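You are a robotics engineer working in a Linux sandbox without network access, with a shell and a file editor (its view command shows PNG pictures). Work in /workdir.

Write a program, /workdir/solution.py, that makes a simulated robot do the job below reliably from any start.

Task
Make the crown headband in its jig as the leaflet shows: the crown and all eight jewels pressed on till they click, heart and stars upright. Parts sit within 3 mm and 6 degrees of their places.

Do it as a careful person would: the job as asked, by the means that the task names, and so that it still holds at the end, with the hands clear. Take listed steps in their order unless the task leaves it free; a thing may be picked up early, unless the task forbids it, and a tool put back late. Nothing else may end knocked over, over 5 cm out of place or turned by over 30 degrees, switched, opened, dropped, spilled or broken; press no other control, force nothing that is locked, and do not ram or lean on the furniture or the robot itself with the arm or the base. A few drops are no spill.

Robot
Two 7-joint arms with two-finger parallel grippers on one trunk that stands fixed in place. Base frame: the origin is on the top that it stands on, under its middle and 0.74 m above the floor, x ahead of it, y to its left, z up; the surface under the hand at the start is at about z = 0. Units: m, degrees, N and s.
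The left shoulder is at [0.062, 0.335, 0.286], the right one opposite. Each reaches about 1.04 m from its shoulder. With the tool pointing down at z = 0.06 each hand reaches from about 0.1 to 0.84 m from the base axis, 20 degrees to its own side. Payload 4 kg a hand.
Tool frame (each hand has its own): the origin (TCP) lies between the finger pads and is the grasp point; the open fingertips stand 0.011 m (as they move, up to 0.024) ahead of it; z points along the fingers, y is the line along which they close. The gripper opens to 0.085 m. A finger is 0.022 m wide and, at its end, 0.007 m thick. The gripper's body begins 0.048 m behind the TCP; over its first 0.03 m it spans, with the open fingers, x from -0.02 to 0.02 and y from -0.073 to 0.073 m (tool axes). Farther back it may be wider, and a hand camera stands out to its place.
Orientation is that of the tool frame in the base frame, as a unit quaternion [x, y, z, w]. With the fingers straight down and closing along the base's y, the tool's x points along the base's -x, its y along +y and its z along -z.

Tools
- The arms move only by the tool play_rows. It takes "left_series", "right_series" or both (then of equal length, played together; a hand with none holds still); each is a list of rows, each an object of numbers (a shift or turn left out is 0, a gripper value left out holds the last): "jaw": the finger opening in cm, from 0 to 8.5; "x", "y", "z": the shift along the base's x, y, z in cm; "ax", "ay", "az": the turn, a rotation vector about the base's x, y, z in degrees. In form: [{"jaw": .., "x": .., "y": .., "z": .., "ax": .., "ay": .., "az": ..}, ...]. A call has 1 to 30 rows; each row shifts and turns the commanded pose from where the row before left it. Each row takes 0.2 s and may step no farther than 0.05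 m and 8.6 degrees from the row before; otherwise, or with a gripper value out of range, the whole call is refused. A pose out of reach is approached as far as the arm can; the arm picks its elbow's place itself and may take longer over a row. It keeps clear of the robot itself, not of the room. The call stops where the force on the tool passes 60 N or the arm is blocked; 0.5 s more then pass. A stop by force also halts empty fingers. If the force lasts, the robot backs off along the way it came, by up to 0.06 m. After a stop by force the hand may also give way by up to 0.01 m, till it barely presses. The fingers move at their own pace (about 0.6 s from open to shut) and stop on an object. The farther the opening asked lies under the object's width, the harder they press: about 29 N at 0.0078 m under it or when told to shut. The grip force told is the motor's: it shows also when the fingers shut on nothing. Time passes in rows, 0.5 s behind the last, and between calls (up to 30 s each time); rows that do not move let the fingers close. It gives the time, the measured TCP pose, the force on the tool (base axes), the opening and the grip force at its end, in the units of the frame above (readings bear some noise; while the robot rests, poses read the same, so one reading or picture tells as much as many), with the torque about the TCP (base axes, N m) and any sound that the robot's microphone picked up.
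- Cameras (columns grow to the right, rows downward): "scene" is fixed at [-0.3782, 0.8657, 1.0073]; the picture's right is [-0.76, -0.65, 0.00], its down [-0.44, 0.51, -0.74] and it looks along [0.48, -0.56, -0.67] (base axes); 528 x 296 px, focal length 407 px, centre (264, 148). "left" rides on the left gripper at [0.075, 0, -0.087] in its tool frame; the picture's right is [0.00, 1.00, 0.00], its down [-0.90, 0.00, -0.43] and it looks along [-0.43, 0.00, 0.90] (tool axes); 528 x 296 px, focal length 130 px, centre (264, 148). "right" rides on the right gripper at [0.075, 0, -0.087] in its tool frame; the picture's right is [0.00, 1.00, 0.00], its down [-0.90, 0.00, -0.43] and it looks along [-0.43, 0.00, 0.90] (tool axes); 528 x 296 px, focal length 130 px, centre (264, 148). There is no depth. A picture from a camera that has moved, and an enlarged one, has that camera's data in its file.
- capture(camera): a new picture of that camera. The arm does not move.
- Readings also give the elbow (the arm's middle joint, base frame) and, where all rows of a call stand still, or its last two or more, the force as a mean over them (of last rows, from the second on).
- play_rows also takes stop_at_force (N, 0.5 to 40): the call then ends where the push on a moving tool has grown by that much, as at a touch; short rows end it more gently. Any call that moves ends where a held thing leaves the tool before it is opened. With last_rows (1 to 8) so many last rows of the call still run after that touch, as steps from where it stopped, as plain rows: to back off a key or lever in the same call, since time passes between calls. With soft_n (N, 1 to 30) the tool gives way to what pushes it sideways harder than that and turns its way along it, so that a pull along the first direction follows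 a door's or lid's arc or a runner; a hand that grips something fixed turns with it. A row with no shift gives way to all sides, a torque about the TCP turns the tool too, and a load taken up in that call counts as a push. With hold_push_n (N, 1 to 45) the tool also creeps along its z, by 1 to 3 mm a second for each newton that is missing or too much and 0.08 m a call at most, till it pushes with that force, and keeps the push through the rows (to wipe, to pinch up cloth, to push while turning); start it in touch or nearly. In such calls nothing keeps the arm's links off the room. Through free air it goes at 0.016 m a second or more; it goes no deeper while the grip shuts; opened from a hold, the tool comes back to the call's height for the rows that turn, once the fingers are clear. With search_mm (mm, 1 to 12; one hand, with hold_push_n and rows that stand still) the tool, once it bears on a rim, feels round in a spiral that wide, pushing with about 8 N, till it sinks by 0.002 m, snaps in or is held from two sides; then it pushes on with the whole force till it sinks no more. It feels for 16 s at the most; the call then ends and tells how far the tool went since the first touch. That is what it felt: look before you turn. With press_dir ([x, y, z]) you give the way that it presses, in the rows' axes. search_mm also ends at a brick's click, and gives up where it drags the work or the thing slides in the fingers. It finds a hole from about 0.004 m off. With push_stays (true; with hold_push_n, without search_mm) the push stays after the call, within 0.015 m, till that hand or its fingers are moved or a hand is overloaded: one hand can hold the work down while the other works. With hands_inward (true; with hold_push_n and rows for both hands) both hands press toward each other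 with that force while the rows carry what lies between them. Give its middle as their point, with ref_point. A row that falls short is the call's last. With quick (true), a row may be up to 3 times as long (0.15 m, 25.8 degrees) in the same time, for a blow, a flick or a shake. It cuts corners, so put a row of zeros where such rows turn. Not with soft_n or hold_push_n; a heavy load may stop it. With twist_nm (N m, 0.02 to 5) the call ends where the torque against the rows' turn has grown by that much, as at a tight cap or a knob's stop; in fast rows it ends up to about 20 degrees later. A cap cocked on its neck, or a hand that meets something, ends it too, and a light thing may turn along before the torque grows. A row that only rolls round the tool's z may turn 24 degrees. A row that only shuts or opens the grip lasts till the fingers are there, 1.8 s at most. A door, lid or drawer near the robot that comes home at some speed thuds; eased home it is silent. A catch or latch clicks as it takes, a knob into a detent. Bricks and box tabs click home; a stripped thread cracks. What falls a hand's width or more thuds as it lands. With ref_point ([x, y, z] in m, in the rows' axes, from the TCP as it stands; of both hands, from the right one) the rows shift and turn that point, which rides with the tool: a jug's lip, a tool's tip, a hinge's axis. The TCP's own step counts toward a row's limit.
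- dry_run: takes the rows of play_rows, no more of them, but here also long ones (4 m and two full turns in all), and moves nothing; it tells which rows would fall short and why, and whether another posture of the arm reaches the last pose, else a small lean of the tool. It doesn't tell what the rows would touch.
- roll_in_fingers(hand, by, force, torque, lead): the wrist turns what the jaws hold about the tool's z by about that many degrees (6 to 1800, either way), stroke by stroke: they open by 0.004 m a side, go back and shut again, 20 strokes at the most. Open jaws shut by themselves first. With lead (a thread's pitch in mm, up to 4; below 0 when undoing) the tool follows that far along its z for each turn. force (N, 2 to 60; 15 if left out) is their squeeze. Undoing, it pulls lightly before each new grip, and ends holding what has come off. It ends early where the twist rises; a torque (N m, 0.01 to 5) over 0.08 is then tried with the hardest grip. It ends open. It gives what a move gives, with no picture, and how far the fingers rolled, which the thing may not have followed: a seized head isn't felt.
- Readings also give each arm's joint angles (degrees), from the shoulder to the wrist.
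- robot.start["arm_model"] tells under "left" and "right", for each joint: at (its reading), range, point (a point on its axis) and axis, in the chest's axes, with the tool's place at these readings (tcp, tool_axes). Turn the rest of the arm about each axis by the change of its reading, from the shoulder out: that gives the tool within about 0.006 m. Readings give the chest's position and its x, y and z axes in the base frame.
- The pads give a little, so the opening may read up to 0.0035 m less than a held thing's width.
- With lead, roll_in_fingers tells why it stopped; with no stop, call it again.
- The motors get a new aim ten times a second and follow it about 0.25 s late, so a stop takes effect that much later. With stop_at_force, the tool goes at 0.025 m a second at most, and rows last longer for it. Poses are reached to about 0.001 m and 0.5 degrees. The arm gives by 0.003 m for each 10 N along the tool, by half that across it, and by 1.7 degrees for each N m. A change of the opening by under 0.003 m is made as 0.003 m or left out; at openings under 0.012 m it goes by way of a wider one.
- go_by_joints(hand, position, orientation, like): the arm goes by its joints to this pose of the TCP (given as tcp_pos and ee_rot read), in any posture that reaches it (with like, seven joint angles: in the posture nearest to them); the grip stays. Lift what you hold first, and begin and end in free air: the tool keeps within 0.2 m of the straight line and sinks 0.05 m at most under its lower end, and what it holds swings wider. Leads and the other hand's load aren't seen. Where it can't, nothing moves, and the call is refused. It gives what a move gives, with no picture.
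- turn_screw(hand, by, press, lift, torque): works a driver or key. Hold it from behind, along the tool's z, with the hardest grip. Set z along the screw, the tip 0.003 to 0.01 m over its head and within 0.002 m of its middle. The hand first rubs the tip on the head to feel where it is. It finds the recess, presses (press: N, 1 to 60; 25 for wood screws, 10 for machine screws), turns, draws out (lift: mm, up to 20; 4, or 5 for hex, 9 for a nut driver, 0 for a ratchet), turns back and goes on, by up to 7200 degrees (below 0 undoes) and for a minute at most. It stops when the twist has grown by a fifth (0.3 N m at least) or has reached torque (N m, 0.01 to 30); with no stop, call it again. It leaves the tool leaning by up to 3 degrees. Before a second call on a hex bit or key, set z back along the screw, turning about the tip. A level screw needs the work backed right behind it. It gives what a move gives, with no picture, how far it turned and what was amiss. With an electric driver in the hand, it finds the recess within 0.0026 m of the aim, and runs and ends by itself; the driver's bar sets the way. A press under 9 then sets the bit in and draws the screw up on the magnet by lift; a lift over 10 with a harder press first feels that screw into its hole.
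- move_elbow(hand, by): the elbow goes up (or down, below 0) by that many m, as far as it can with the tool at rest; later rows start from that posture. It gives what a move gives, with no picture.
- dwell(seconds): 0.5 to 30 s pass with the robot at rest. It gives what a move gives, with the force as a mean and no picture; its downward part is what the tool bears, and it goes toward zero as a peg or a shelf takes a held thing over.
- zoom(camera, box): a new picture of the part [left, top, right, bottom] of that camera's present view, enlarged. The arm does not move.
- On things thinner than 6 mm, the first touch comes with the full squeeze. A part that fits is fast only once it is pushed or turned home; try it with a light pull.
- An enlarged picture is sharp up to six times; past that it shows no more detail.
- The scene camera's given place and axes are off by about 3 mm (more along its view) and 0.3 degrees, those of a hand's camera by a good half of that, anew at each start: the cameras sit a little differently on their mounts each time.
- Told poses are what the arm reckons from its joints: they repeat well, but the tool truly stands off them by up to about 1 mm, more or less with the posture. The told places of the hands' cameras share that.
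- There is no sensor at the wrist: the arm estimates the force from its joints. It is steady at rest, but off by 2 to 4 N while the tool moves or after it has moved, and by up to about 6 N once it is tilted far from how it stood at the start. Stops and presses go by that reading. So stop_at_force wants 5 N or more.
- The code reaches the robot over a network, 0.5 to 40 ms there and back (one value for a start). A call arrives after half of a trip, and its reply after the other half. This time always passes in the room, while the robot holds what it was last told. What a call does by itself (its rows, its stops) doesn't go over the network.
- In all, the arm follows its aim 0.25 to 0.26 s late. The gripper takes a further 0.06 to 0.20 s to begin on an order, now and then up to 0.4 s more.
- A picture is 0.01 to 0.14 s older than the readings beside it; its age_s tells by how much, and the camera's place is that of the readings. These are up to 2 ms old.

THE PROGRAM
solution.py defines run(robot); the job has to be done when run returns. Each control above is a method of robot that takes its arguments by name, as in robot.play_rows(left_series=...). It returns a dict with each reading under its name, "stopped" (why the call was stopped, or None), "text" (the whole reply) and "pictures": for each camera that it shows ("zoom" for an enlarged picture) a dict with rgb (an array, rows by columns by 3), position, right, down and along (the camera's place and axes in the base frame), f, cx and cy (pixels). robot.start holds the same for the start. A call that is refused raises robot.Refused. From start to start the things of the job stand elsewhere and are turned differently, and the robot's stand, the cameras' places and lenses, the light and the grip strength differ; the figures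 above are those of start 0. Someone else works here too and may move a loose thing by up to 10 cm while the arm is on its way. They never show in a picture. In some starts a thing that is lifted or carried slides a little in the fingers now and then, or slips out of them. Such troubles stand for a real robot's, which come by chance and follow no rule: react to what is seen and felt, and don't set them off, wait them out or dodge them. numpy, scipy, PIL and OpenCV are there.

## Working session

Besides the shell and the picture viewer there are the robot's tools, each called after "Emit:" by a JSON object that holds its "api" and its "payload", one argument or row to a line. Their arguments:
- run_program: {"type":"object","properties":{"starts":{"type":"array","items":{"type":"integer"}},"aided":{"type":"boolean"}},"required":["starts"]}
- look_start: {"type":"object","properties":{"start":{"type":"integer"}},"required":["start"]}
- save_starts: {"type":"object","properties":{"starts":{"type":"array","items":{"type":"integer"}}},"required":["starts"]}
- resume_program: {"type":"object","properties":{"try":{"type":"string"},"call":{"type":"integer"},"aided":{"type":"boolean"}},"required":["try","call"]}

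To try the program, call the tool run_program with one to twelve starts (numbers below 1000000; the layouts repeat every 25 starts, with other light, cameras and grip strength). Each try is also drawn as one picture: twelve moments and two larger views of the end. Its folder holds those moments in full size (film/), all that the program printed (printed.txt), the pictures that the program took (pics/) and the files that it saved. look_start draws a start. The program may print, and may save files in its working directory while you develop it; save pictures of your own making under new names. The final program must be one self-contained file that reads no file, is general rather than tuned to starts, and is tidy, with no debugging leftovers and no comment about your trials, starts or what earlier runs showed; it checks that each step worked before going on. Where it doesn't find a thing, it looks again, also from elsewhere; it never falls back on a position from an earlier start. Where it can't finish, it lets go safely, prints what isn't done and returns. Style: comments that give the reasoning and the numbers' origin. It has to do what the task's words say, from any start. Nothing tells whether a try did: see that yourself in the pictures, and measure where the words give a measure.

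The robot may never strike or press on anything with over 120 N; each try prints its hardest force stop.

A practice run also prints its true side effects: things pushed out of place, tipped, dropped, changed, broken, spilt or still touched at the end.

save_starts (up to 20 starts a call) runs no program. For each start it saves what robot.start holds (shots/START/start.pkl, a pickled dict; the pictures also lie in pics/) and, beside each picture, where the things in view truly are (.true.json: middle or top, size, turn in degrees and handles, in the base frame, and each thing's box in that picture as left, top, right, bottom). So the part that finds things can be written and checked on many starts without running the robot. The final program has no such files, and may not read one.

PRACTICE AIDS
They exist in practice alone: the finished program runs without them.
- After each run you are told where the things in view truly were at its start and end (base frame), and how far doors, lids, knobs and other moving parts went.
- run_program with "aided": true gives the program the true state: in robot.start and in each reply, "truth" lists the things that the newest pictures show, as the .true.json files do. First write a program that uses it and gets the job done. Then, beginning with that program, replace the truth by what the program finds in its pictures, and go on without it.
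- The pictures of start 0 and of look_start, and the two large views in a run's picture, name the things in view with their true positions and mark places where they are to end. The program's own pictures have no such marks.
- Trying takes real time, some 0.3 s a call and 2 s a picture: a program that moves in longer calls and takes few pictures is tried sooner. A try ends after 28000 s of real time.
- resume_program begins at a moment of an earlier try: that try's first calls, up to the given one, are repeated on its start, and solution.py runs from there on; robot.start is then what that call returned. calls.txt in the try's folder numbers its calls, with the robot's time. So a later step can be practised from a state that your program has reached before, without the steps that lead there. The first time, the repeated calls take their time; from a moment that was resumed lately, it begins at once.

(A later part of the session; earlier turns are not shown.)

```bash
cd /workdir && cat src/p3_vision.py
```

```text
# ---------------------------------------------------------------------------------------------
# Pictures
# ---------------------------------------------------------------------------------------------

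WIDTH, HEIGHT = 528, 296
# The hand camera's nominal frame (right, down, along) in the tool frame.
CAMERA = pose((0.075, 0, -0.087), unit(np.array([[0, 1, 0], [-0.903, 0, -0.43], [-0.43, 0, 0.903]])).T)


def told_frame(picture):
    u, _, v = np.linalg.svd(np.c_[picture['right'], picture['down'], picture['along']])
    return pose(picture['position'], u @ v)


def white_balance(rgb):
    """Gains that make the table and walls grey; they fill most of a wide picture."""
    pixels = rgb.reshape(-1, 3).astype(np.float32)
    top = pixels.max(axis=1)
    plain = (top > 60) & (top < 245) & (top - pixels.min(axis=1) < 0.25 * top)
    if plain.sum() < 500:
        return np.ones(3, np.float32)
    return 1 / np.median(pixels[plain] / pixels[plain].mean(axis=1, keepdims=True), axis=0)


def ramp(x, zero, one):
    return np.clip((x - zero) / (one - zero), 0, 1)


class View:
    """A picture and the frame of its camera. For a hand camera, also the tool's pose and opening."""

    def __init__(self, picture, frame, gains, tool=None, opening=None):
        self.frame, self.tool, self.opening = frame, tool, opening
        self.f, self.centre = picture['f'], np.array([picture['cx'], picture['cy']])
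        self.rgb = picture['rgb'].astype(np.float32) * gains
        self.glare = ramp(picture['rgb'][..., :2].min(axis=2).astype(np.float32), 225, 245)
        self.clipped = ramp(picture['rgb'].max(axis=2).astype(np.float32), 238, 250)
        self.hue, saturation, self.value = cv2.split(cv2.cvtColor(cv2.GaussianBlur(self.rgb, (0, 0), 0.7),
                                                                  cv2.COLOR_RGB2HSV))
        # Near black, grain alone would give a strong colour.
        self.saturation = saturation * self.value / (self.value + 8)

    @property
    def eye(self):
        return self.frame[:3, 3]

    def project(self, points):
        p = (np.asarray(points) - self.eye) @ self.frame[:3, :3]
        return self.centre + self.f * p[..., :2] / np.maximum(p[..., 2:], 1e-3)

    def inside(self, uv, border=2):
        return ((uv > border) & (uv < np.array(self.rgb.shape[1::-1]) - border)).all(axis=-1)

    def sample(self, image, uv, border=cv2.BORDER_CONSTANT):
        uv = (uv - 0.5).astype(np.float32)  # a pixel's middle lies at +0.5
        return cv2.remap(image, uv[..., 0], uv[..., 1], cv2.INTER_LINEAR, borderMode=border)

    def colour(self, hue):
        """0 to 1: how far each pixel has this clear hue. The greys and the wood have none.

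        Overexposure pales a colour and moves its hue on, away from the nearest of red, green and
        blue; purple is allowed 12 degrees, or it would meet pink. A glint within a colour counts too.
        """
        drift = min(wrap(hue, 120), 12) * self.clipped / 2
        off = np.abs(wrap(self.hue - hue - drift)) - np.abs(drift)
        share = ramp(off, 24, 12) * ramp(self.saturation * (1 + 0.4 * self.clipped), 0.18, 0.38)
        return np.maximum(share, ndimage.binary_fill_holes(share > 0.3) & (share <= 0.3))

    def wood(self):
        return ramp(np.abs(self.hue - 32), 22, 12) * ramp(self.saturation, 0.18, 0.3)

    def gold(self):
        """Gold has the wood's hue but twice its saturation; where it mirrors a lamp it burns out."""
        deep = ramp(np.abs(self.hue - 42), 26, 16) * ramp(self.saturation, 0.52, 0.66)
        burnt = self.glare * (0.6 + 0.4 * ramp(self.saturation, 0.1, 0.25))
        return np.maximum(deep, burnt).astype(np.float32)


# ---------------------------------------------------------------------------------------------
# Finding things roughly
# ---------------------------------------------------------------------------------------------

def plan_grid(plane, half, step):
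    """Points on a square in a frame's xy plane; columns run along its x and rows along its y."""
    ticks = np.arange(-round(half / step), round(half / step) + 1) * step
    x, y = np.meshgrid(ticks, ticks)
    return apply(plane, np.dstack([x, y, 0 * x]))


def stencil(polygons, yaw, step, rim):
    """A kernel that gives the mean inside the shape less the mean in a rim around it."""
    reach = int((max(np.linalg.norm(p, axis=1).max() for p in polygons) * MM + rim) / step) + 2
    fine = np.zeros((3 * (2 * reach + 1),) * 2, np.uint8)
    for p in polygons:
        corners = (p @ turn('z', yaw)[:2, :2].T * MM / step + reach) * 3 + 1
        cv2.fillPoly(fine, [np.round(corners * 16).astype(np.int32)], 1, shift=4)
    around = (fine == 0) & (cv2.distanceTransform(1 - fine, cv2.DIST_L2, 3) < 3 * rim / step)
    kernel = fine / fine.sum() - around / around.sum()
    return cv2.resize(kernel.astype(np.float32), None, fx=1 / 3, fy=1 / 3, interpolation=cv2.INTER_AREA) * 9


def match_shape(plan, plane, step, polygons, yaws, rim, count=1, apart=0.015):
    """The best places of a shape in a map sampled on plan_grid: a list of (score, pose)."""
    scores = np.array([cv2.filter2D(plan, -1, stencil(polygons, yaw, step, rim), borderType=cv2.BORDER_CONSTANT)
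                       for yaw in yaws])
    best, middle, found = scores.max(axis=0), len(plan) // 2, []
    for _ in range(count):
        row, col = np.unravel_index(best.argmax(), best.shape)
        yaw = yaws[scores[:, row, col].argmax()]
        found.append((float(best[row, col]), plane @ flat((col - middle) * step, (row - middle) * step, 0, yaw)))
        cv2.circle(best, (int(col), int(row)), int(apart / step), -1, -1)
    return found


def on_leaflet(spots):
    return apply(turn('x', LEAFLET_SLOPE), np.c_[np.array(spots) * MM, np.zeros(len(spots))])


def find_tab(views):
    """The tab's pose, roughly, or None. The leaflet draws the band too, but only the real one lies on wood."""
    plane, step = shift(0.3, 0, TAB_Z), 3 * MM
    grid, plan = plan_grid(plane, 0.55, step), 0
    for view in views:
        uv = view.project(grid)
        wood = cv2.GaussianBlur(view.sample(view.wood(), uv), (0, 0), 0.015 / step)
        plan = plan + view.sample(view.colour(BAND_HUE), uv) * ramp(wood, 0.15, 0.45) / len(views)
    (score, tab), (rival, _) = match_shape(plan, plane, step, [BAND, TAB_CORNERS], np.arange(0, 360, 6), 6 * MM, 2, 0.1)
    return tab if score > max(0.12, 1.6 * rival) else None


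def find_leaflet(views, tab):
    """The leaflet's pose, or None: where its coloured spots fall on colour and its blank ones on white.

    It stands behind the jig and faces it.
    """
    spots = on_leaflet(LEAFLET_COLOURED + LEAFLET_BLANK)
    count, ground = len(LEAFLET_COLOURED), tab @ shift(z=-TAB_Z)
    maps = [(ndimage.gaussian_filter(ramp(v.saturation, 0.12, 0.35), 2),
             ndimage.gaussian_filter(ramp(v.saturation, 0.3, 0.12) * ramp(v.value, 60, 130), 2)) for v in views]

    def search(xs, ys, yaws):
        places = np.array([(x, y, 0) for x in xs for y in ys])
        results = []
        for yaw in yaws:
            points = apply(ground, places[:, None] + apply(turn('z', yaw), spots))
            normal = (ground @ turn('z', yaw) @ turn('x', LEAFLET_SLOPE))[:3, 2]
            score = 0
            for view, (coloured, blank) in zip(views, maps):
                uv = view.project(points)
                facing = ramp(unit(view.eye - points.mean(axis=1)) @ normal, 0.15, 0.4)
                score = score + facing * (view.sample(coloured, uv[:, :count]).mean(axis=1)
                                          * view.sample(blank, uv[:, count:]).mean(axis=1))
            results.append((score.max(), *places[score.argmax(), :2], yaw))
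        return max(results)

    _, x, y, yaw = search(np.arange(-0.25, 0.25, 0.007), np.arange(0.05, 0.3, 0.007), np.arange(-36, 37, 3))
    around = np.linspace(-0.008, 0.008, 9)
    score, x, y, yaw = search(x + around, y + around, yaw + np.arange(-3, 4))
    return ground @ flat(x, y, 0, yaw) if score > 0.25 else None


def leaflet_face(leaflet):
    """Many points, because a part of the leaflet may lie behind a camera."""
    top = LEAFLET_HEIGHT / np.tan(np.radians(LEAFLET_SLOPE))
    return apply(leaflet, [(x * LEAFLET_HALF_WIDTH, s * top, s * LEAFLET_HEIGHT)
                           for x in np.linspace(-1, 1, 15) for s in np.linspace(0, 1, 12)])


def hull_of(kind, T):
    """Points a little outside a part at T."""
    return np.concatenate([apply(T, kind.outline.points[::3] + 3 * MM * kind.outline.outward[::3] + (0, 0, z))
                           for z in (-kind.thick, STONE)])


def without(view, solids):
    """A picture mask that leaves out these convex solids, each given by points."""
    mask = np.ones(view.value.shape, np.float32)
    for points in solids:
        points = points[(points - view.eye) @ view.frame[:3, 2] > 0.02]
        if len(points) > 2:
            cv2.fillConvexPoly(mask, cv2.convexHull(view.project(points).clip(-5000, 5000).astype(np.int32)), 0)
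    return mask


def search_views(views, ignored, feature, plane, half, step, polygons, yaws, rim, count=1):
    """match_shape in each of the views, without the ignored solids; the best (score, pose) come first."""
    grid, found = plan_grid(plane, half, step), []
    for view in views:
        plan = view.sample(feature(view).astype(np.float32) * without(view, ignored), view.project(grid))
        found += match_shape(plan, plane, step, polygons, yaws, rim, count)
    return sorted(found, key=lambda f: -f[0])


# ---------------------------------------------------------------------------------------------
# Measuring things by their edges
# ---------------------------------------------------------------------------------------------

def find_edges(view, T, outline, reach, strength):
    """Look across each edge point of the outline at pose T, up to reach pixels to either side.

    strength turns colour profiles (inside to outside) into edge strengths. Returns the edge's
    place in the picture, the outward direction there, and whether an edge was found.
    """
    points = apply(T, outline.points)
    uv = view.project(points)
    along = unit(view.project(points + 1e-4 * outline.along @ T[:3, :3].T) - uv)
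    across = np.c_[along[:, 1], -along[:, 0]]
    outward = view.project(points + 1e-4 * outline.outward @ T[:3, :3].T) - uv
    across *= np.sign((outward * across).sum(axis=1))[:, None]
    step, pad = 0.25, 10
    offsets = np.arange(-round(reach / step) - pad, round(reach / step) + pad + 1) * step
    line = uv[:, None] + offsets[:, None] * across[:, None]
    profile = sum(view.sample(view.rgb, line + side * along[:, None], cv2.BORDER_REPLICATE) for side in (-1, 0, 1)) / 3
    s = strength(profile)
    peak = s[:, pad:-pad].argmax(axis=1) + pad
    before, top, after = (s[np.arange(len(s)), peak + k] for k in (-1, 0, 1))
    offset = offsets[peak] + step * 0.5 * (before - after) / np.minimum(before - 2 * top + after, -1e-6)
    # 1.5 grey levels a pixel is about the most that grain alone gives after this smoothing.
    found = (top >= before) & (top >= after) & (top > 1.5) & view.inside(uv, 3)
    return uv + np.where(found, offset, 0)[:, None] * across, across, found


def slope(profile):
    """Change per pixel along profiles that are sampled four times a pixel."""
    return 4 * ndimage.gaussian_filter1d(profile, 3, axis=1, order=1)


def any_edge(profile):
    return np.linalg.norm(slope(profile), axis=2)


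def gold_edge(profile):
    """Where gold ends. It tells gold from wood, but lies up to two pixels toward the darker side."""
    red, blue = profile[..., 0], profile[..., 2]
    return -200 * slope((red - blue) / (red + blue + 20))


def hue_edge(hue):
    """Where a hue ends; blind to the white glints on the rims."""
    axis = cv2.cvtColor(np.float32([[[hue, 1, 1]]]), cv2.COLOR_HSV2RGB)[0, 0]
    axis = unit(axis - axis.mean())
    return lambda profile: -slope(profile @ axis)


def fit_outline(views, T, outline, stages, leeway, usable=None):
    """Move pose T till the outline lies on the edges in all views.

    stages: (reach in m, strength) from coarse to fine. leeway: how far T is expected to be off,
    in mm along and degrees about its own axes. usable(view, T): which points can be seen.
    Returns the pose and the share of the usable points that have an edge within 0.35 mm.
    """
    scale = np.r_[np.array(leeway[:3]) * MM, np.radians(leeway[3:])]
    x = np.zeros(6)
    for reach, strength in stages:
        now, seen, total = T @ nudge(x * scale), [], 0
        for view in views:
            keep = view.inside(view.project(apply(now, outline.points)), 3)
            if usable:
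                keep &= usable(view, now)
            if keep.sum() < 5:
                continue
            part = outline.where(keep)
            per_metre = view.f / max(0.02, (now[:3, 3] - view.eye) @ view.frame[:3, 2])
            uv, across, found = find_edges(view, now, part, max(1.5, reach * per_metre), strength)
            seen.append((view, part.points[found], uv[found], across[found] / per_metre))
            total += keep.sum()
        if sum(len(s[1]) for s in seen) < 12:
            return T, 0.0

        def misses(x):
            at = T @ nudge(x * scale)
            return np.concatenate([((v.project(apply(at, p)) - uv) * across).sum(axis=1) for v, p, uv, across in seen])

        # Neighbouring points err together, so all of them count as about 25 independent ones.
        noise, weight = max(0.12 * MM, reach / 5), 25 / sum(len(s[1]) for s in seen)

        def residuals(x):
            r = misses(x) / noise
            return np.r_[np.sign(r) * np.sqrt(weight * np.log1p(r * r)), x * min(1.0, 0.12 * MM / noise) ** 0.5]

        x = least_squares(residuals, x, method='lm', max_nfev=120).x
    return T @ nudge(x * scale), float((np.abs(misses(x)) < 0.35 * MM).sum() / total)


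def hidden_by_hand(view, points):
    """Which points a finger covers: the line of sight passes its 22 mm width beside the gap."""
    eye, p = apply(inv(view.tool), view.eye), apply(inv(view.tool), points)
    near, far = (eye + np.clip((x - eye[0]) / np.minimum(p[:, :1] - eye[0], -1e-6), 0, 1) * (p - eye)
                 for x in (0.012, -0.012))
    beside = np.maximum(np.abs(near[:, 1]), np.abs(far[:, 1])) > view.opening / 2 - 1 * MM
    return (p[:, 0] < 0.012) & (near[:, 2] < tip_ahead(view.opening) + 1.5 * MM) & beside


def colour_map(kind):
    return View.gold if kind is CROWN else lambda view: view.colour(kind.hue)


def match_part(view, kind, guess, spread, ignored=()):
    """The best (score, pose) of a part within about spread of the guess, at any turn."""
    step, rim = (2 * MM, 8 * MM) if kind is CROWN else (0.7 * MM, 3 * MM)
    return search_views([view], ignored, colour_map(kind), guess @ turn('z', -yaw_of(guess)), kind.radius + spread, step,
                        kind.polygons, np.arange(0, kind.symmetry, 6), rim)[0]


def onto_plane(T, point, normal, view):
    """T moved along the line of sight till it lies in this plane."""
    sight = T[:3, 3] - view.eye
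    return pose(sight * ((point - T[:3, 3]) @ normal) / (sight @ normal)) @ T


def at_height(T, z, view):
    return onto_plane(T, np.array([0, 0, z]), np.array([0, 0, 1]), view)


def hidden_by_jewels(view, T, points, jewels):
    """Which points of the crown at T lie behind one of its jewels, each taken as a round post."""
    eye, hidden = apply(inv(T), view.eye), np.zeros(len(points), bool)
    for kind, place in jewels:
        for height in (0.5 * SETTING, SETTING, SETTING + STONE):
            passing = points + (eye - points) * height / eye[2]
            hidden |= np.linalg.norm(passing[:, :2] - place[:2, 3], axis=1) < kind.radius + 0.7 * MM
    return hidden


def fit_part(views, kind, guess, reach, leeway, jewels=()):
    """fit_outline for a part whose edges lie within reach of the guess."""
    def usable(view, T):
        points = apply(T, kind.outline.points)
        facing = (unit(view.eye - points) * (kind.outline.outward @ T[:3, :3].T)).sum(axis=1)
        # Where the camera sees the crown's side, gold meets gold. A stone's far facets, seen at a
        # grazing angle, mirror what lies behind them. Neither edge can be trusted.
        trusted = facing < 0.07 if kind is CROWN else facing > -0.28
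        return trusted & ~hidden_by_hand(view, points) & ~hidden_by_jewels(view, T, kind.outline.points, jewels)

    reaches = [r * MM for r in (9, 6, 4, 2.5, 1.5, 1.0, 0.7, 0.7) if r * MM <= reach]
    if kind is CROWN:
        stages = [(r, gold_edge if r > 2 * MM else any_edge) for r in reaches]
    else:
        stages = [(r, hue_edge(kind.hue)) for r in reaches]
    return fit_outline(views, guess, kind.outline, stages, leeway, usable)


def silhouette(layers, size):
    """The mask of a solid between two polygons, which are given in pixels."""
    mask, (a, b) = np.zeros((size, size), np.uint8), np.round(layers * 16).astype(np.int32)
    for face in [a, b] + [np.array([a[i - 1], a[i], b[i], b[i - 1]]) for i in range(len(a))]:
        cv2.fillPoly(mask, [face], 1, shift=4)
    return mask > 0


def match_solid(view, kind, guess, spread, ignored=()):
    """The best (score, pose) of a jewel within spread of the guess and at its height, lying any way up.

    Upside down it shows no colour, so the score is mostly how well the picture's edges run along
    its own: 0.4 to 0.7 on a jewel, and under 0.3 on the jig, its bolts and the tray.
    """
    solid, step, reach = kind.solid, 0.4 * MM, 40
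    sight = guess[:3, 3] - view.eye
    far, right = np.linalg.norm(sight), unit(np.cross(view.frame[:3, 1], sight))
    plane = pose(guess[:3, 3], np.c_[right, np.cross(sight / far, right), sight / far])
    uv = view.project(plan_grid(plane, spread + reach * step, step))
    patch = view.sample(view.rgb, uv, cv2.BORDER_REPLICATE)
    gradient = sum(way * ndimage.gaussian_filter(patch, (0.8, 0.8, 0), order=order)
                   for way, order in ((1, (0, 1, 0)), (1j, (1, 0, 0))))
    # Squaring doubles a direction's angle, so it no longer matters which side of an edge is the lighter.
    edges = (gradient ** 2).mean(axis=2) / ((np.abs(gradient) ** 2).mean(axis=2) + 3 ** 2)
    edges = ndimage.gaussian_filter(edges * view.sample(without(view, ignored), uv), 0.9)
    hues = {other: view.sample(view.colour(other.hue).astype(np.float32), uv) for other in JEWELS}
    coloured = np.max(list(hues.values()), axis=0)
    wood = view.sample(view.wood().astype(np.float32), uv)
    # The stone has the jewel's hue and the setting none; it may mirror the wood, but not when its base is up.
    maps = [np.float32(m) for m in (edges.real, edges.imag, 0.75 * hues[kind] - 0.5 * coloured - 0.15)]
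    plain = {base_up: np.float32(-0.5 * coloured - 0.4 * wood * base_up) for base_up in (False, True)}
    found = []
    for rest in solid.rests:
        T = inv(plane) @ pose(guess[:3, 3]) @ rest

        def pixels(points):
            p = apply(T, points)
            return reach + p[..., :2] * far / (far + p[..., 2:]) / step

        shown = np.max(np.dot(solid.faces, -T[2, :3]), axis=0) > 0.1
        at = pixels(solid.points[shown])
        along = (pixels(solid.points[shown] + MM * solid.along[shown]) - at) @ (1, 1j)
        kernel = np.zeros((2 * reach + 1,) * 2, complex)
        np.add.at(kernel, tuple(np.round(at[:, ::-1]).astype(int).T), -along ** 2 / (np.abs(along) + 1e-9) / np.abs(along).sum())
        stone, setting = (silhouette(pixels(layers), len(kernel)) for layers in (solid.stone, solid.setting))
        stone, setting = (stone, setting & ~stone) if T[2, 2] < 0 else (stone & ~setting, setting)
        kernels = [kernel.real, kernel.imag] + [mask / (mask.sum() + 60) for mask in (stone, setting)]  # a sliver counts less
        scores = sum(cv2.filter2D(m, -1, np.float32(k)) for m, k in zip(maps + [plain[tilt_of(rest) > 100]], kernels))
        scores = scores[reach:-reach, reach:-reach]
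        row, col = np.subtract(np.unravel_index(scores.argmax(), scores.shape), len(scores) // 2)
        found.append((float(scores.max()), pose(apply(plane, (col * step, row * step, 0))) @ rest))
    score, T = max(found, key=lambda f: f[0])
    return score, at_height(T, guess[2, 3], view)


def way_out(view, kind, part, room):
    """The shift that gives a jewel more room among the edges round it; None if it has this much, or can't gain."""
    middle = 55
    uv = view.project(plan_grid(shift(*part[:3, 3]), middle * MM, MM))
    patch = view.sample(cv2.GaussianBlur(view.rgb, (0, 0), 1.5), uv, cv2.BORDER_REPLICATE)
    # The limit is a change of 12 % a millimetre, which shadows and the wood's grain stay under.
    edges = cv2.Canny(np.uint8(70 * np.log(1 + patch.clip(0, 300) / 10)), 67, 67, L2gradient=True)
    own = apply(part, np.r_[kind.solid.setting, kind.solid.stone].reshape(-1, 3))
    edges = (edges > 0) & (ndimage.distance_transform_edt(view.sample(without(view, [own]), uv)) > 3)
    free = np.minimum(ndimage.distance_transform_edt(~edges) * MM, room + 6 * MM)
    now, best, most = free[middle, middle], None, 3 * MM
    for way in np.concatenate([ring(length, 24) for length in (10, 15, 20, 25, 30)]):
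        path = free[tuple(np.linspace(middle, middle + way[::-1], 15).round().astype(int).T)]
        if now < room and path.min() > min(now, kind.radius) - 2 * MM and path[-1] - now > most:
            best, most = shift(*way * MM), path[-1] - now + 0.5 * MM
    way_out.edges = edges
    return best


def crossing(sightings):
    """The point nearest to the lines of sight to these (pose, view)."""
    sights = [unit(T[:3, 3] - view.eye) for T, view in sightings]
    across = [np.eye(3) - np.outer(sight, sight) for sight in sights]
    return np.linalg.solve(sum(across), sum(a @ view.eye for a, (_, view) in zip(across, sightings)))


def pad_outline(half_gap):
    """Edges of the open finger pads as the hand's camera sees them, in the tool frame.

    They come from a joint fit to many cameras' pictures. Each edge's outward direction points
    from its darker to its lighter side: the pad is black, its flank grey, the room lighter.
    """
    edges = [((11, 2.5, 7.0), (11, 5.5, 7.0), (0, 0, 1), 5),  # the flank's tip
             ((11, 6.65, -24), (11, 6.65, 0), (0, -1, 0), 14),  # the flank's outer edge
             ((11, 1.54, -24), (11, 1.54, 5), (0, 1, 0), 14),  # the flank's inner edge
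             ((11, 2.5, -26.9), (11, 6.0, -26.9), (0, 0, 1), 5),  # the flank's root
             ((-11, 0.09, -20), (-11, 0.09, 3), (-1, 0, 0), 12),  # the pad's far edge
             ((-5, 0, 10.4), (5, 0, 10.4), (0, 0, 1), 8)]  # the pad's tip
    points, along, outward = [], [], []
    for side in ([1, 1, 1], [1, -1, 1]):
        for a, b, lighter, count in edges:
            points += list((np.linspace(a, b, count) * MM + [0, half_gap, 0]) * side)
            along += [unit(np.subtract(b, a) * side)] * count
            outward += [np.multiply(lighter, side)] * count
    return Outline(points, along, outward)


def calibrate_mount(picture, opening):
    """The camera's true frame in the tool frame, from a picture of the open fingers, and the fit's quality."""
    view, pads = View(picture, CAMERA, np.ones(3, np.float32)), pad_outline(opening / 2)
    # The mount is off by 1.5 mm or so: try shifts up to four times that for contrast across the edges.
    grey = cv2.GaussianBlur(view.rgb.mean(axis=2), (0, 0), 1)
    ticks = np.arange(-6, 6.1, 0.5) * MM
    shifts = np.array([(x, y, z) for x in ticks for y in ticks for z in ticks])
    light, dark = (view.sample(grey, view.project(shifts[:, None] + pads.points + side * 0.8 * MM * pads.outward))
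                   for side in (1, -1))
    start = pose(shifts[(light - dark).clip(-15, 15).sum(axis=1).argmax()])
    stages = [(reach * MM, lambda profile: slope(profile.mean(axis=2))) for reach in (1.2, 0.8, 0.5, 0.5)]
    T, quality = fit_outline([view], start, pads, stages, (10, 10, 10, 0.6, 0.6, 0.6))
    return inv(T) @ CAMERA, quality
```

```bash
cd /workdir && cat src/p4_arm.py
```

```text
# ---------------------------------------------------------------------------------------------
# The arms
# ---------------------------------------------------------------------------------------------

# Link lengths from the arm model: shoulder to elbow, elbow to wrist, wrist to TCP.
UPPER_ARM, FOREARM, WRIST_TO_TCP = 0.4208, 0.3145, 0.3095
# The elbow's stop keeps the wrist 0.243 m from the shoulder; stretched it reaches 0.735 m.
WRIST_RANGE = (0.256, 0.715)
FULL_OPENING = 0.085
# The hand as balls in the tool frame (x, y, z, radius): fingers, knuckles, body, wrist, camera.
HAND_BALLS = np.array([(0, s * 0.045, -0.005, 0.016) for s in (-1, 1)] + [(0, s * 0.052, -0.06, 0.024) for s in (-1, 1)]
                      + [(0, 0, -z, 0.048) for z in (0.11, 0.17, 0.24, 0.31)] + [(0.08, 0, -0.10, 0.032)])


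class Trouble(Exception):
    """A step has not worked."""


def tip_ahead(opening):
    """How far the fingertips stand ahead of the TCP. They swing on 57 mm links, from 10.4 mm when open."""
    return np.sqrt(0.05715 ** 2 - (opening / 2 - 0.0052) ** 2) - 0.0329


def lowest_corner(tool, opening):
    return apply(tool, [(side * PAD_WIDTH / 2, 0, tip_ahead(opening)) for side in (-1, 1)])[:, 2].min()


class Arm:
    """One arm with its gripper and camera."""

    def __init__(self, robot, side):
        self.robot, self.side = robot, side
        model = robot.start['arm_model'][side]
        self.chest = pose(robot.start['chest position'], np.array(robot.start['chest axes']).T)
        self.axes, self.points = unit(np.array(model['axis'], float)), np.array(model['point'], float)
        self.model_joints = np.array(model['at'])
        self.model_tool = pose(model['tcp'], np.array(model['tool_axes']).T)
        self.shoulder = apply(self.chest, (*self.points[0, :2], self.points[1, 2]))
        # Stretched upward, the joints turn about z and y alternately; the two arms differ in sign.
        links = self.links(np.zeros(7))
        self.signs = np.sign([(T[:3, :3] @ axis).sum() for T, axis in zip(links, self.axes)])
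        self.mount, self.gains, self.focal = CAMERA, np.ones(3, np.float32), robot.start['pictures'][side]['f']
        self.read(robot.start)
        self.aim, self.clicked = self.tool, False

    def links(self, joints):
        T, frames = self.chest, []
        for axis, point, angle in zip(self.axes, self.points, np.radians(joints - self.model_joints)):
            T = T @ pose(point) @ nudge(np.r_[0, 0, 0, axis * angle]) @ pose(-point)
            frames.append(T)
        return frames

    def tool_at(self, joints):
        return self.links(joints)[-1] @ self.model_tool

    def joints_for(self, T):
        """Joint angles with the elbow straight up, or None where T is out of reach or near a stop."""
        wrist = apply(T, (0, 0, -WRIST_TO_TCP)) - self.shoulder
        far = np.linalg.norm(wrist)
        if not WRIST_RANGE[0] < far < WRIST_RANGE[1]:
            return None
        swing = np.degrees(np.arctan2(wrist[1], wrist[0]))
        lift = np.degrees(np.arccos(wrist[2] / far)
                          - np.arccos((UPPER_ARM ** 2 + far ** 2 - FOREARM ** 2) / (2 * UPPER_ARM * far)))
        bend = np.degrees(np.arccos((far ** 2 - UPPER_ARM ** 2 - FOREARM ** 2) / (2 * UPPER_ARM * FOREARM)))
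        rest = inv(turn('z', swing) @ turn('y', lift + bend)) @ T @ turn('z', 180)
        plain = Rotation.from_matrix(rest[:3, :3]).as_euler('ZYZ', degrees=True)
        for twist, tip, roll in (plain, wrap(plain * (1, -1, 1) + (180, 0, 180))):  # the second has the wrist turned over
            if max(abs(twist), abs(roll)) < 160 and 10 < abs(tip) < 110:
                return self.signs * [swing, lift, 0, bend, twist, tip, roll]
        return None

    def body(self, T, joints, hand=HAND_BALLS):
        """The arm as balls in the base frame, with its tool at T. The links are 9 cm thick."""
        swing, lift = (self.signs * joints)[:2]
        elbow = self.shoulder + apply(turn('z', swing) @ turn('y', lift), (0, 0, UPPER_ARM))
        links = np.r_[np.linspace(self.shoulder, elbow, 8)[3:], np.linspace(elbow, apply(T, (0, 0, -WRIST_TO_TCP)), 7)[1:-1]]
        return np.r_[np.c_[links, np.full(len(links), 0.045)], np.c_[apply(T, hand[:, :3]), hand[:, 3]]]

    def lifted(self, T, height):
        """T raised to this height, or as near to it as the arm reaches."""
        for rise in np.arange(height - T[2, 3], 0.005, -0.015):
            if self.joints_for(raised(T, rise)) is not None:
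                return raised(T, rise)
        return T

    def read(self, reply):
        self.reply = reply
        self.tool = pose(reply[self.side + '_tcp_pos'], Rotation.from_quat(reply[self.side + '_ee_rot']).as_matrix())
        self.opening = reply[self.side + '_width']
        self.force = np.array(reply[self.side + '_ft_force'])
        self.joints = np.array(reply[self.side + '_joint angles'])

    def play(self, rows, **options):
        """Play rows; True if they ran to their end. A stop leaves the commanded pose where the tool is."""
        self.read(self.robot.play_rows(**{self.side + '_series': rows}, **options))
        for sound in re.findall(r'\b(snap|click|pop)', self.reply['text']):
            self.clicked = sound != 'pop'  # a fit that springs open again pops
        if self.reply['stopped']:
            self.aim = self.tool
        return not self.reply['stopped']

    def move(self, goal, step=0.02, opening=None, **options):
        """Go straight to goal in rows of this length, and let the arm settle there."""
        way, rotation = goal[:3, 3] - self.aim[:3, 3], turn_between(self.aim, goal)
        count = int(np.clip(np.ceil(max(np.linalg.norm(way) / step, np.linalg.norm(rotation) / 5)), 1, 29))
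        row = dict(zip(('x', 'y', 'z', 'ax', 'ay', 'az'), (np.r_[100 * way, rotation] / count).tolist()))
        if opening is not None:
            row['jaw'] = 100 * float(opening)
        self.aim = goal
        return self.play([row] * count + [{'z': 0.0}], **options)

    def grip(self, opening):
        return self.play([{'jaw': 100 * float(opening)}, {'z': 0.0}, {'z': 0.0}])

    def touch_down(self, height, depths):
        """Sink to these depths under a height (mm) till the tool is held up; False if it never is."""
        lag = (self.tool - self.aim)[2, 3]
        for depth in depths:
            self.move(raised(self.aim, height - depth * MM - self.aim[2, 3]), 0.002)
            # A lag of 1.3 mm is a push of about 3 N, and more than the joints' sticking gives.
            if (self.tool - self.aim)[2, 3] > lag + 1.3 * MM:
                return True
        return False

    def swing_to(self, goal):
        """Go by the joints. Long turns in rows would let the elbow drift down toward the table."""
        self.read(self.robot.go_by_joints(
            hand=self.side, position=goal[:3, 3].tolist(), like=self.joints_for(goal).tolist(),
            orientation=Rotation.from_matrix(goal[:3, :3]).as_quat().tolist()))
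        self.aim = goal
        return self.play([{'z': 0.0}]) and np.linalg.norm(self.tool[:3, 3] - goal[:3, 3]) < 5 * MM

    def view_of(self, picture):
        # The told camera axes give the tool's orientation to more digits than its quaternion does.
        tool = pose(self.tool[:3, 3], (told_frame(picture) @ inv(CAMERA))[:3, :3])
        return View(picture, tool @ self.mount, self.gains, tool, self.opening)

    def look_around(self):
        picture = self.robot.capture(camera=self.side)['pictures'][self.side]
        self.gains = white_balance(picture['rgb'])
        return self.view_of(picture)

    def zoom(self, middle, factor):
        half = np.array([WIDTH, HEIGHT]) / (2 * factor)
        middle = np.clip(middle, half, (WIDTH, HEIGHT) - half)
        box = np.r_[middle - half, middle + half].clip(0, (WIDTH, HEIGHT) * 2)
        return self.robot.zoom(camera=self.side, box=box.tolist())['pictures']['zoom']

    def look_at(self, T, half_x, half_y):
        """The largest picture of a rectangle about frame T; beyond six times it would gain nothing."""
        p = apply(inv(self.tool @ self.mount) @ T, [(i * half_x, j * half_y, 0) for i in (-1, 1) for j in (-1, 1)])
        uv = self.focal * p[:, :2] / np.maximum(p[:, 2:], 0.01) + (WIDTH / 2, HEIGHT / 2)
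        factor = np.clip(((WIDTH, HEIGHT) / (np.ptp(uv, axis=0) + 4)).min(), 1, 6)
        return self.view_of(self.zoom((uv.min(axis=0) + uv.max(axis=0)) / 2, factor))

    def calibrate(self):
        """Measure the camera's mount on the open fingers, which lie just under the picture's middle."""
        mount, quality = calibrate_mount(self.zoom((WIDTH / 2, HEIGHT / 2 + 51), 3), self.opening)
        if quality > 0.6:
            self.mount = mount
        return quality > 0.6


def gap_between(some, others):
    """The narrowest gap between two sets of balls."""
    return (np.linalg.norm(some[:, None, :3] - others[:, :3], axis=2) - some[:, 3:] - others[:, 3]).min()


class Room:
    """What the arms have to keep clear of: the leaflet, the walls, the camera pole and their own bases."""

    # The jig stands square on a bench in a corner. Pictures put the walls this far right of its tab and behind it.
    WALLS = np.array([0.66, 0.42])

    def __init__(self, tab, leaflet, arms):
        self.to_tab, self.to_leaflet = inv(tab), inv(leaflet)
        # Upright cylinders (x, y, radius, height): the pole's foot, the pole, the two bases.
        self.posts = np.array([(0, 0, 0.065, 0.10), (0, 0, 0.025, 1.0)]
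                              + [(*arm.shoulder[:2], 0.05, 0.33) for arm in arms])

    def clearance(self, balls):
        centres = balls[:, :3]
        x, y, z = apply(self.to_leaflet, centres).T
        slope = np.radians(LEAFLET_SLOPE)
        leaflet = np.max([z * np.cos(slope) - y * np.sin(slope), np.abs(x) - LEAFLET_HALF_WIDTH,
                          z - LEAFLET_HEIGHT, y - LEAFLET_DEPTH], axis=0)
        posts = np.maximum(np.linalg.norm(centres[:, None, :2] - self.posts[:, :2], axis=2) - self.posts[:, 2],
                           centres[:, 2:] - self.posts[:, 3])
        walls = self.WALLS - apply(self.to_tab, centres)[:, :2]
        return (np.c_[leaflet, posts, walls].min(axis=1) - balls[:, 3]).min()
```

```bash
cd /workdir && sed -n 1,330p src/p5_job.py
```

```text
# ---------------------------------------------------------------------------------------------
# The job
# ---------------------------------------------------------------------------------------------

HIGH = 0.33  # a TCP height that clears the leaflet
HOVER = 0.09  # over a grip for the first close look: the camera sees the whole crown past the fingers
NEAR = 0.03  # for the second look; the two lines of sight differ by 12 degrees, which gives the height
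CARRY_Z = 0.055  # a carried part's underside passes the tallest thing on the jig by 15 mm
JAW_GAP = 4 * MM  # room for each finger beside a part
TIP_GAP = 1.5 * MM  # the fingertips stay this far over a part's underside
TOUCH = 8  # N; the force estimate wanders by up to 4 N while the arm moves
FIRM = 32  # N; push fits take 30 N at the most
ATTEMPTS = 12
DETOURS = [None, (0, 0), (0.07, 0), (-0.07, 0), (0, 0.07), (0, -0.07)]  # a stop halfway, and how far aside
# A socket takes its pin from about 1 mm off. After a miss, try round it (mm, in the tool frame; x first,
# because the camera looks along it).
SEARCH = np.r_[[(0, 0)], ring(1.2, 6)[[0, 3, 1, 4, 2, 5], ::-1], [(0, 0)], ring(2.2, 6), [(0, 0)]]
# The tool's leans as it takes a fallen jewel and as it sets it down. Toward its camera it may lean by
# 30 degrees, away from it by 58, and still pass over what lies on the tray.
TIPPING_LEANS = (-30, -15, 0, 15, 30, 45, 58)


class Plan:
    """How a part is taken and set: hold is the tool's pose in the part's frame."""

    def __init__(self, kind, arm, grip, hold, part, spin):
        self.kind, self.arm, self.grip, self.hold = kind, arm, grip, hold
        self.part, self.spin = part, spin  # spin: how the part's frame ends up turned on its seat
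        self.open = min(FULL_OPENING, grip.width + 2 * JAW_GAP)
        self.shut = max(0.0, grip.width - 0.012)  # the full squeeze comes at 8 mm under the width
        self.held_at = grip.width  # the opening as it reads with the part in the fingers

    def hand(self):
        """The hand with the part in it."""
        rim = apply(inv(self.hold), self.kind.outline.points[::6])
        return np.r_[HAND_BALLS, np.c_[rim, np.full(len(rim), self.kind.thick)]]


def tool_on(kind, grip, flip, lean):
    """The tool's pose in a part's frame. Where it leans, TIP_GAP holds for the pads' lower corner."""
    tips = -kind.thick + TIP_GAP + PAD_WIDTH / 2 * abs(np.sin(np.radians(lean)))
    # The crown is thin and one pad meets it in a single point, so that corner comes nearer to the point.
    beside = -lean / 5 * MM * (kind is CROWN)
    return grip.frame @ turn('z', flip) @ shift(beside, 0, tips) @ turn('y', lean) @ DOWN @ shift(z=-tip_ahead(grip.width))


def under_fingers(frame, width):
    """Points where the open fingers will come down beside a grip."""
    return apply(frame, [(x * MM, side * (width / 2 + y * MM), -5 * MM)
                         for x in range(-10, 11, 4) for y in (3, 7, 11) for side in (-1, 1)])


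def tool_on_fallen(grip, height, first, last):
    """The tool's pose in a level frame in a fallen jewel's middle, this high over the ground, for a tipping.

    The very tips take it, as near to the corner that will end lowest as the ground allows.
    """
    depth, lean = 1.2 * MM, np.radians(abs(first))
    beside = min(5 * MM, (height - 0.8 * MM - depth * np.cos(lean)) / (np.sin(lean) + 1e-6) - PAD_WIDTH / 2)
    return grip.frame @ turn('y', first) @ shift(-np.sign(last) * beside, 0, -depth) @ DOWN @ shift(z=-tip_ahead(grip.width))


class Job:
    def __init__(self, robot):
        self.robot = robot
        self.arms = [Arm(robot, 'left'), Arm(robot, 'right')]
        self.arm = self.arms[0]  # the one at work
        self.room = self.leaflet = self.tab = self.crown = None
        self.views = []  # the latest wide pictures of the loose parts
        self.emptied = []  # where those pictures still show a part that has been taken since
        self.measured_from = None  # the arm, and the tool's pose, that last measured the place to be filled
        self.plan = None  # the latest one
        self.failed = []  # the tool's poses at the pick in plans that have not worked
        self.done = []  # (kind, place in the crown's frame) of the jewels that are on
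        self.holding, self.gripped = None, False  # the plan of the part in the fingers; whether this attempt took one
        self.vacant = []  # the places on the tray that jewels were taken from
        self.lost = {}  # by kind: where a jewel last left the fingers without clicking

    # ----- getting about -----

    def other(self, arm):
        return self.arms[arm is self.arms[0]]

    def route(self, arm, goal, hand):
        """The poses of the best way to goal: straight up, then one or two swings by the joints."""
        other = self.other(arm).body(self.other(arm).tool, self.other(arm).joints)

        def gap(T, joints):
            body = arm.body(T, joints, hand)
            return min(self.room.clearance(body), gap_between(body, other))

        if arm.joints_for(goal) is None:
            raise Trouble('the %s arm does not reach there' % arm.side)
        # The room is known to about 1 cm, so 3 cm are wanted, unless an end of the way has less.
        wanted = min(0.03, gap(arm.aim, arm.joints), gap(goal, arm.joints_for(goal)))
        best, lowest = None, np.inf
        for detour, height in product(DETOURS, np.arange(0, 0.37, 0.03)):
            cost = max(0, height - min(arm.aim[2, 3], goal[2, 3])) + 0.05 * (detour is not None)
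            if cost >= lowest:
                continue
            up, over = arm.lifted(arm.aim, height), arm.lifted(goal, height)
            stops, joints = [up, over], [arm.joints if up is arm.aim else arm.joints_for(up), arm.joints_for(over)]
            if detour:
                stops.insert(1, arm.lifted(shift(*detour) @ arm.tool_at(np.mean(joints, axis=0)), height))
                joints.insert(1, arm.joints_for(stops[1]))
                if joints[1] is None:
                    continue
            path = [(arm.tool_at(q), q) for a, b in zip(joints, joints[1:]) for q in np.linspace(a, b, 15)]
            least = min(gap(T, q) for T, q in path)
            # A swing sags where the tool's lean changes; the robot refuses more than 5 cm.
            floor = max(min(arm.aim[2, 3], goal[2, 3]) - 0.012, min(up[2, 3], over[2, 3]) - 0.035)
            cost += 10 * max(0, wanted - least)
            if cost < lowest and min(T[2, 3] for T, _ in path) > floor and least > min(0.008, wanted) - 4 * MM:
                best, lowest = stops, cost
        if best is None:
            raise Trouble('no clear way for the %s arm' % arm.side)
        return best

    def travel(self, arm, goal, hand=HAND_BALLS):
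        up, *swings = self.route(arm, goal, hand)
        if not ((up is arm.aim or arm.move(up)) and all(arm.swing_to(T) for T in swings)
                and (swings[-1] is goal or arm.move(goal))):
            raise Trouble('the hand was stopped on its way')

    def take_over(self, arm, tools):
        """Make this the arm at work, and park the other one clear of its way between these tool poses."""
        self.arm, other = arm, self.other(arm)
        joints = [arm.joints_for(T) for T in tools]
        swept = np.concatenate([arm.body(arm.tool_at(q), q) for q in np.linspace(joints[0], joints[-1], 5)])
        now = arm.body(arm.tool, arm.joints)
        spots = []
        for swing in range(-75, 76, 15):
            T = pose((*other.shoulder[:2], HIGH)) @ turn('z', swing) @ shift(0.27) @ turn('z', 180) @ DOWN
            body = other.body(T, other.joints_for(T))
            if self.room.clearance(body) > 0.03 and gap_between(body, now) > 0.03:
                spots.append((min(0.15, gap_between(body, swept)) - 0.05 * distance(T, other.tool), T))
        room, best = max(spots, key=lambda spot: spot[0], default=(0, None))
        if best is not None and (other.tool[2, 3] < HIGH - 0.03
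                                 or gap_between(other.body(other.tool, other.joints), swept) < room - 0.02):
            self.travel(other, best)

    def strain(self, arm, T):
        """(cost, joints) for working at tool pose T and looking from above it; None if that can't be done."""
        joints, above = arm.joints_for(T), arm.joints_for(raised(T, HOVER))
        if joints is None or above is None or np.abs(joints - above).max() > 90:
            return None
        gap = self.room.clearance(arm.body(T, joints))
        # One unit of cost is worth a degree of lean. A much twisted forearm makes for wide swings.
        cost = (400 * max(0, 0.03 - gap) + 600 * max(0, 0.02 - gap) + max(0, joints[3] - 140)
                + 25 * (max(abs(joints[4]), abs(above[4])) > 80))
        return (cost, joints) if gap > -0.01 else None

    def choose(self, kind, part, seat, view=None):
        """The best arm, grip and lean that serve both where the part lies and on its seat.

        Near its own shoulder an arm can't hold the tool upright. It then leans about the line
        on which the fingers close, so the pads still lie flat and the part stays level.
        """
        best, lowest = None, np.inf
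        spins = [turn('z', a) for a in range(0, 360, kind.symmetry)]
        for lean in sorted(range(-21, 22, 3), key=abs):
            for arm, grip, flip in product(self.arms, kind.grips, (0, 180)):
                hold = tool_on(kind, grip, flip, lean)
                base = abs(lean) + grip.cost
                if base >= lowest:
                    continue
                picks, places = ([(spin, *s) for spin in spins if self.fingers_fit(T @ spin @ grip.frame, grip.width)
                                  and (s := self.strain(arm, T @ spin @ hold))] for T in (part, seat))
                for (start, cost_1, joints_1), (end, cost_2, joints_2) in product(picks, places):
                    tool = part @ start @ hold
                    cost = (base + cost_1 + cost_2 + np.abs(joints_1 - joints_2).sum() / 80
                            + np.abs(joints_1 - arm.joints).sum() / 160
                            + 3 * (not self.is_measured(kind, arm, seat @ end @ hold))
                            + self.penalty(tool))
                    if view is not None:
                        cost += 8 * self.wood_under_fingers(view, part @ grip.frame, grip.width)
                    if cost < lowest:
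                        best, lowest = Plan(kind, arm, grip, hold, part @ start, end), cost
        if best is None:
            raise Trouble('neither arm can take the %s to its place' % kind.name)
        self.plan = best
        return best

    def penalty(self, tool):
        return 15 * sum(distance(tool, T) < 0.02 and angle(tool, T) < 25 for T in self.failed)

    def fingers_fit(self, frame, width):
        """Whether the fingers, leaning and open, stay clear of the crown's studs and of the jewels that are on."""
        if self.crown is None:
            return True
        points = [[(x * MM, y * MM, 0) for _, (x, y) in STEPS]] + [apply(T, kind.outline.points) for kind, T in self.done]
        x, y, _ = np.abs(apply(inv(frame) @ self.crown, np.concatenate(points))).T
        beside = (y > width / 2 - 2 * MM) & (y < width / 2 + JAW_GAP + PAD_THICK + 1 * MM)
        return not (beside & (x < PAD_WIDTH / 2 + 4 * MM)).any()

    @staticmethod
    def wood_under_fingers(view, frame, width):
        """The table is grey, so colour beside the crown is wood, which may stand in a finger's way."""
        return (view.sample(view.saturation, view.project(under_fingers(frame, width))[None]) > 0.25).mean()

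    # ----- finding things -----

    def survey(self):
        """Raise the hands, calibrate their cameras, and find the leaflet and the band."""
        for arm in self.arms:
            # A hand may start astride the leaflet's top edge, so it first goes straight up.
            arm.move(raised(arm.tool, max(0, HIGH - 0.02 - arm.tool[2, 3])), 0.04, FULL_OPENING)
        scene = self.robot.start['pictures']['scene']
        views = [View(scene, told_frame(scene), white_balance(scene['rgb']))]
        pending = list(self.arms)
        # The walls aren't known yet, so the hands stay close in front of the trunk.
        for x, y, z in ((0.275, 0.17, HIGH), (0.24, 0.14, HIGH + 0.04), (0.22, 0.2, HIGH)):
            for arm in self.arms[::-1]:
                if not arm.move(shift(x, np.copysign(y, arm.shoulder[1]), z) @ DOWN, 0.04):
                    raise Trouble('the hand was stopped on its way to look around')
            pending = [arm for arm in pending if not arm.calibrate()]
            self.views = [arm.look_around() for arm in self.arms]
            views += self.views
            self.tab = find_tab(views[1:])
            self.leaflet = None if self.tab is None else find_leaflet(views, self.tab)
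            if self.leaflet is not None and not pending:
                break
        if self.leaflet is None:
            raise Trouble('the band and the leaflet were not both found')
        self.room = Room(self.tab, self.leaflet, self.arms)
        self.views += [arm.look_at(shift(0.25, arm.tool[1, 3]), 0.15, 0.35) for arm in self.arms]

    def look_from(self, spot, yaws, leans=(0,)):
        """Bring a hand to this spot, pointing down, at the easiest of these turns; False if neither gets there."""
        ways = [(s[0] + 3 * (arm is not self.arm) + abs(lean) + np.abs(s[1] - arm.joints).sum() / 160, arm, T)
                for arm, yaw, lean in product(self.arms, yaws, leans)
                if (s := self.strain(arm, T := spot @ turn('z', yaw) @ turn('y', lean) @ DOWN))]
        for _, arm, T in sorted(ways, key=lambda way: way[0])[:3]:
            try:
                self.take_over(arm, [T])
                self.travel(arm, T)
                return True
            except (Trouble, self.robot.Refused) as trouble:
                print('Trouble:', trouble)
        return False

    def lookouts(self, last_seen):
        """Yields wide pictures: first those at hand, then new ones from along the table."""
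        yield self.views
        spots = [self.tab @ shift(x, -0.04, 0.17) for x in (0, 0.22, -0.22, 0.42, -0.42)]
        for yaws in ((90, 270), (0, 180)):
            for spot in sorted(spots, key=lambda T: distance(T, last_seen)):
                if self.look_from(spot, yaws):
                    below = raised(self.arm.aim, -spot[2, 3]) @ shift(0.03)
                    self.views = [self.arm.look_around(), self.arm.look_at(below, 0.11, 0.16)]
                    self.emptied = []
                    yield self.views

    def seated(self):
        return [hull_of(kind, self.crown @ place) for kind, place in self.done]

    def search_by_colour(self, kind, last_seen):
        """Yields where a loose part of this kind seems to lie, to within a centimetre or two."""
        step, rim, turn_step = (4 * MM, 10 * MM, 10) if kind is CROWN else (2 * MM, 5 * MM, 36)
        for views in self.lookouts(last_seen):
            # The leaflet's drawings look like the parts, and so do the jewels that are on.
            ignored = [leaflet_face(self.leaflet)] + self.seated() + self.emptied
            found = search_views(views, ignored, colour_map(kind), shift(*self.tab[:2, 3], kind.rest_z), 0.55, step,
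                                 kind.polygons, np.arange(0, kind.symmetry, turn_step), rim, 1 if kind is CROWN else 12)
            for score, T in found:
                # From afar, bits of the pink band pass for red or pink jewels.
                from_band = -cv2.pointPolygonTest(BAND.astype(np.float32), tuple((inv(self.tab) @ T)[:2, 3] / MM), True)
                if score > (0.8 if kind in (HEART, PINK) and from_band < 16 else 0.45):
                    yield T
                    break

    def match_fallen(self, kind, T, spreads=(0.025, 0.007)):
        """(score, pose, view) from ever closer pictures. The crown's discs with their studs look like settings."""
        discs = [hull_of(GREEN, self.crown @ shift(x * MM, y * MM)) for x, y in DISCS]
        for spread in spreads:
            view = self.arm.look_at(shift(*T[:3, 3]), spread + 0.015, spread + 0.015)
            score, T = match_solid(view, kind, T, spread, [leaflet_face(self.leaflet)] + self.seated() + discs)
        return score, T, view

    def search_by_edges(self, kind):
        """Yields where a lost jewel seems to lie. It bounces, so the search goes 0.2 m round, square by square."""
        middle = shift(*self.lost[kind][:2, 3], kind.rest_z)
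        squares = [middle @ shift(0.08 * i, 0.08 * j) for i, j in product(range(-2, 3), repeat=2) if abs(i * j) < 4]
        squares.sort(key=lambda T: distance(T, middle))

        def in_view(square):
            x, y, z = (inv(self.arm.tool) @ square)[:3, 3]
            return z > 0.14 and -0.08 < x < 0.15 and abs(y) < 0.2

        while squares:
            square = squares.pop(next((i for i, T in enumerate(squares) if in_view(T)), 0))
            if in_view(square) or self.look_from(raised(square, 0.17), range(0, 360, 30), (0, -15, 15)):
                score, T, _ = self.match_fallen(kind, square, [0.042])
                if score > 0.3:
                    yield T

    def locate(self, kind, last_seen, again):
        """A loose part's rough pose, or None. For a jewel that has fallen over, also the picture of it."""
        if kind not in self.lost:
            return next(self.search_by_colour(kind, last_seen), None), None
        searches = [self.search_by_colour(kind, last_seen), self.search_by_edges(kind)]
        for rough in chain(*searches[::-1] if again else searches):
            if self.look_from(shift(*rough[:2, 3], 0.03 + HOVER), range(0, 360, 30), (0, -15, 15)):
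                score, T, view = self.match_fallen(kind, rough)
                if score > 0.35:
                    return T, view if tilt_of(T) > 45 else None
        return None, None

    def measure_tab(self, plan):
        """Measure the tab from the pose in which the crown will be set, so that the arm's errors cancel."""
        arm, edge = plan.arm, hue_edge(BAND_HUE)
        self.travel(arm, raised(self.tab @ CROWN_SEAT @ plan.hold, HOVER))
        view = arm.look_at(self.tab @ shift(y=-0.03), 0.07, 0.06)
        plane = shift(*self.tab[:3, 3])
        _, tab = search_views([view], [], lambda v: v.colour(BAND_HUE), plane, 0.16, 1.5 * MM, [BAND, TAB_CORNERS],
                              yaw_of(self.tab) + np.arange(-14, 15, 2), 5 * MM)[0]
        views = []
        for height, reaches in ((HOVER, (4, 2.5, 1.5, 1)), (NEAR, (1.5, 1))):
            arm.move(raised(tab @ CROWN_SEAT @ plan.hold, height))
            views.append(arm.look_at(tab, 0.03, 0.014))
            stages = [(r * MM, edge) for r in reaches] + [(0.6 * MM, any_edge)]
            tab, quality = fit_outline(views, tab, TAB_OUTLINE, stages, (5, 5, 0.5, 0.1, 0.1, 3))
            if quality < 0.5:
                raise Trouble("the band's tab was not made out")
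        self.tab, self.measured_from = tab, (arm, arm.tool)
        arm.move(raised(arm.aim, HOVER - NEAR))

    def measure_crown(self, arm, tool):
        """Measure the crown on the jig from two heights over this tool pose; the arm ends at the upper one.
```

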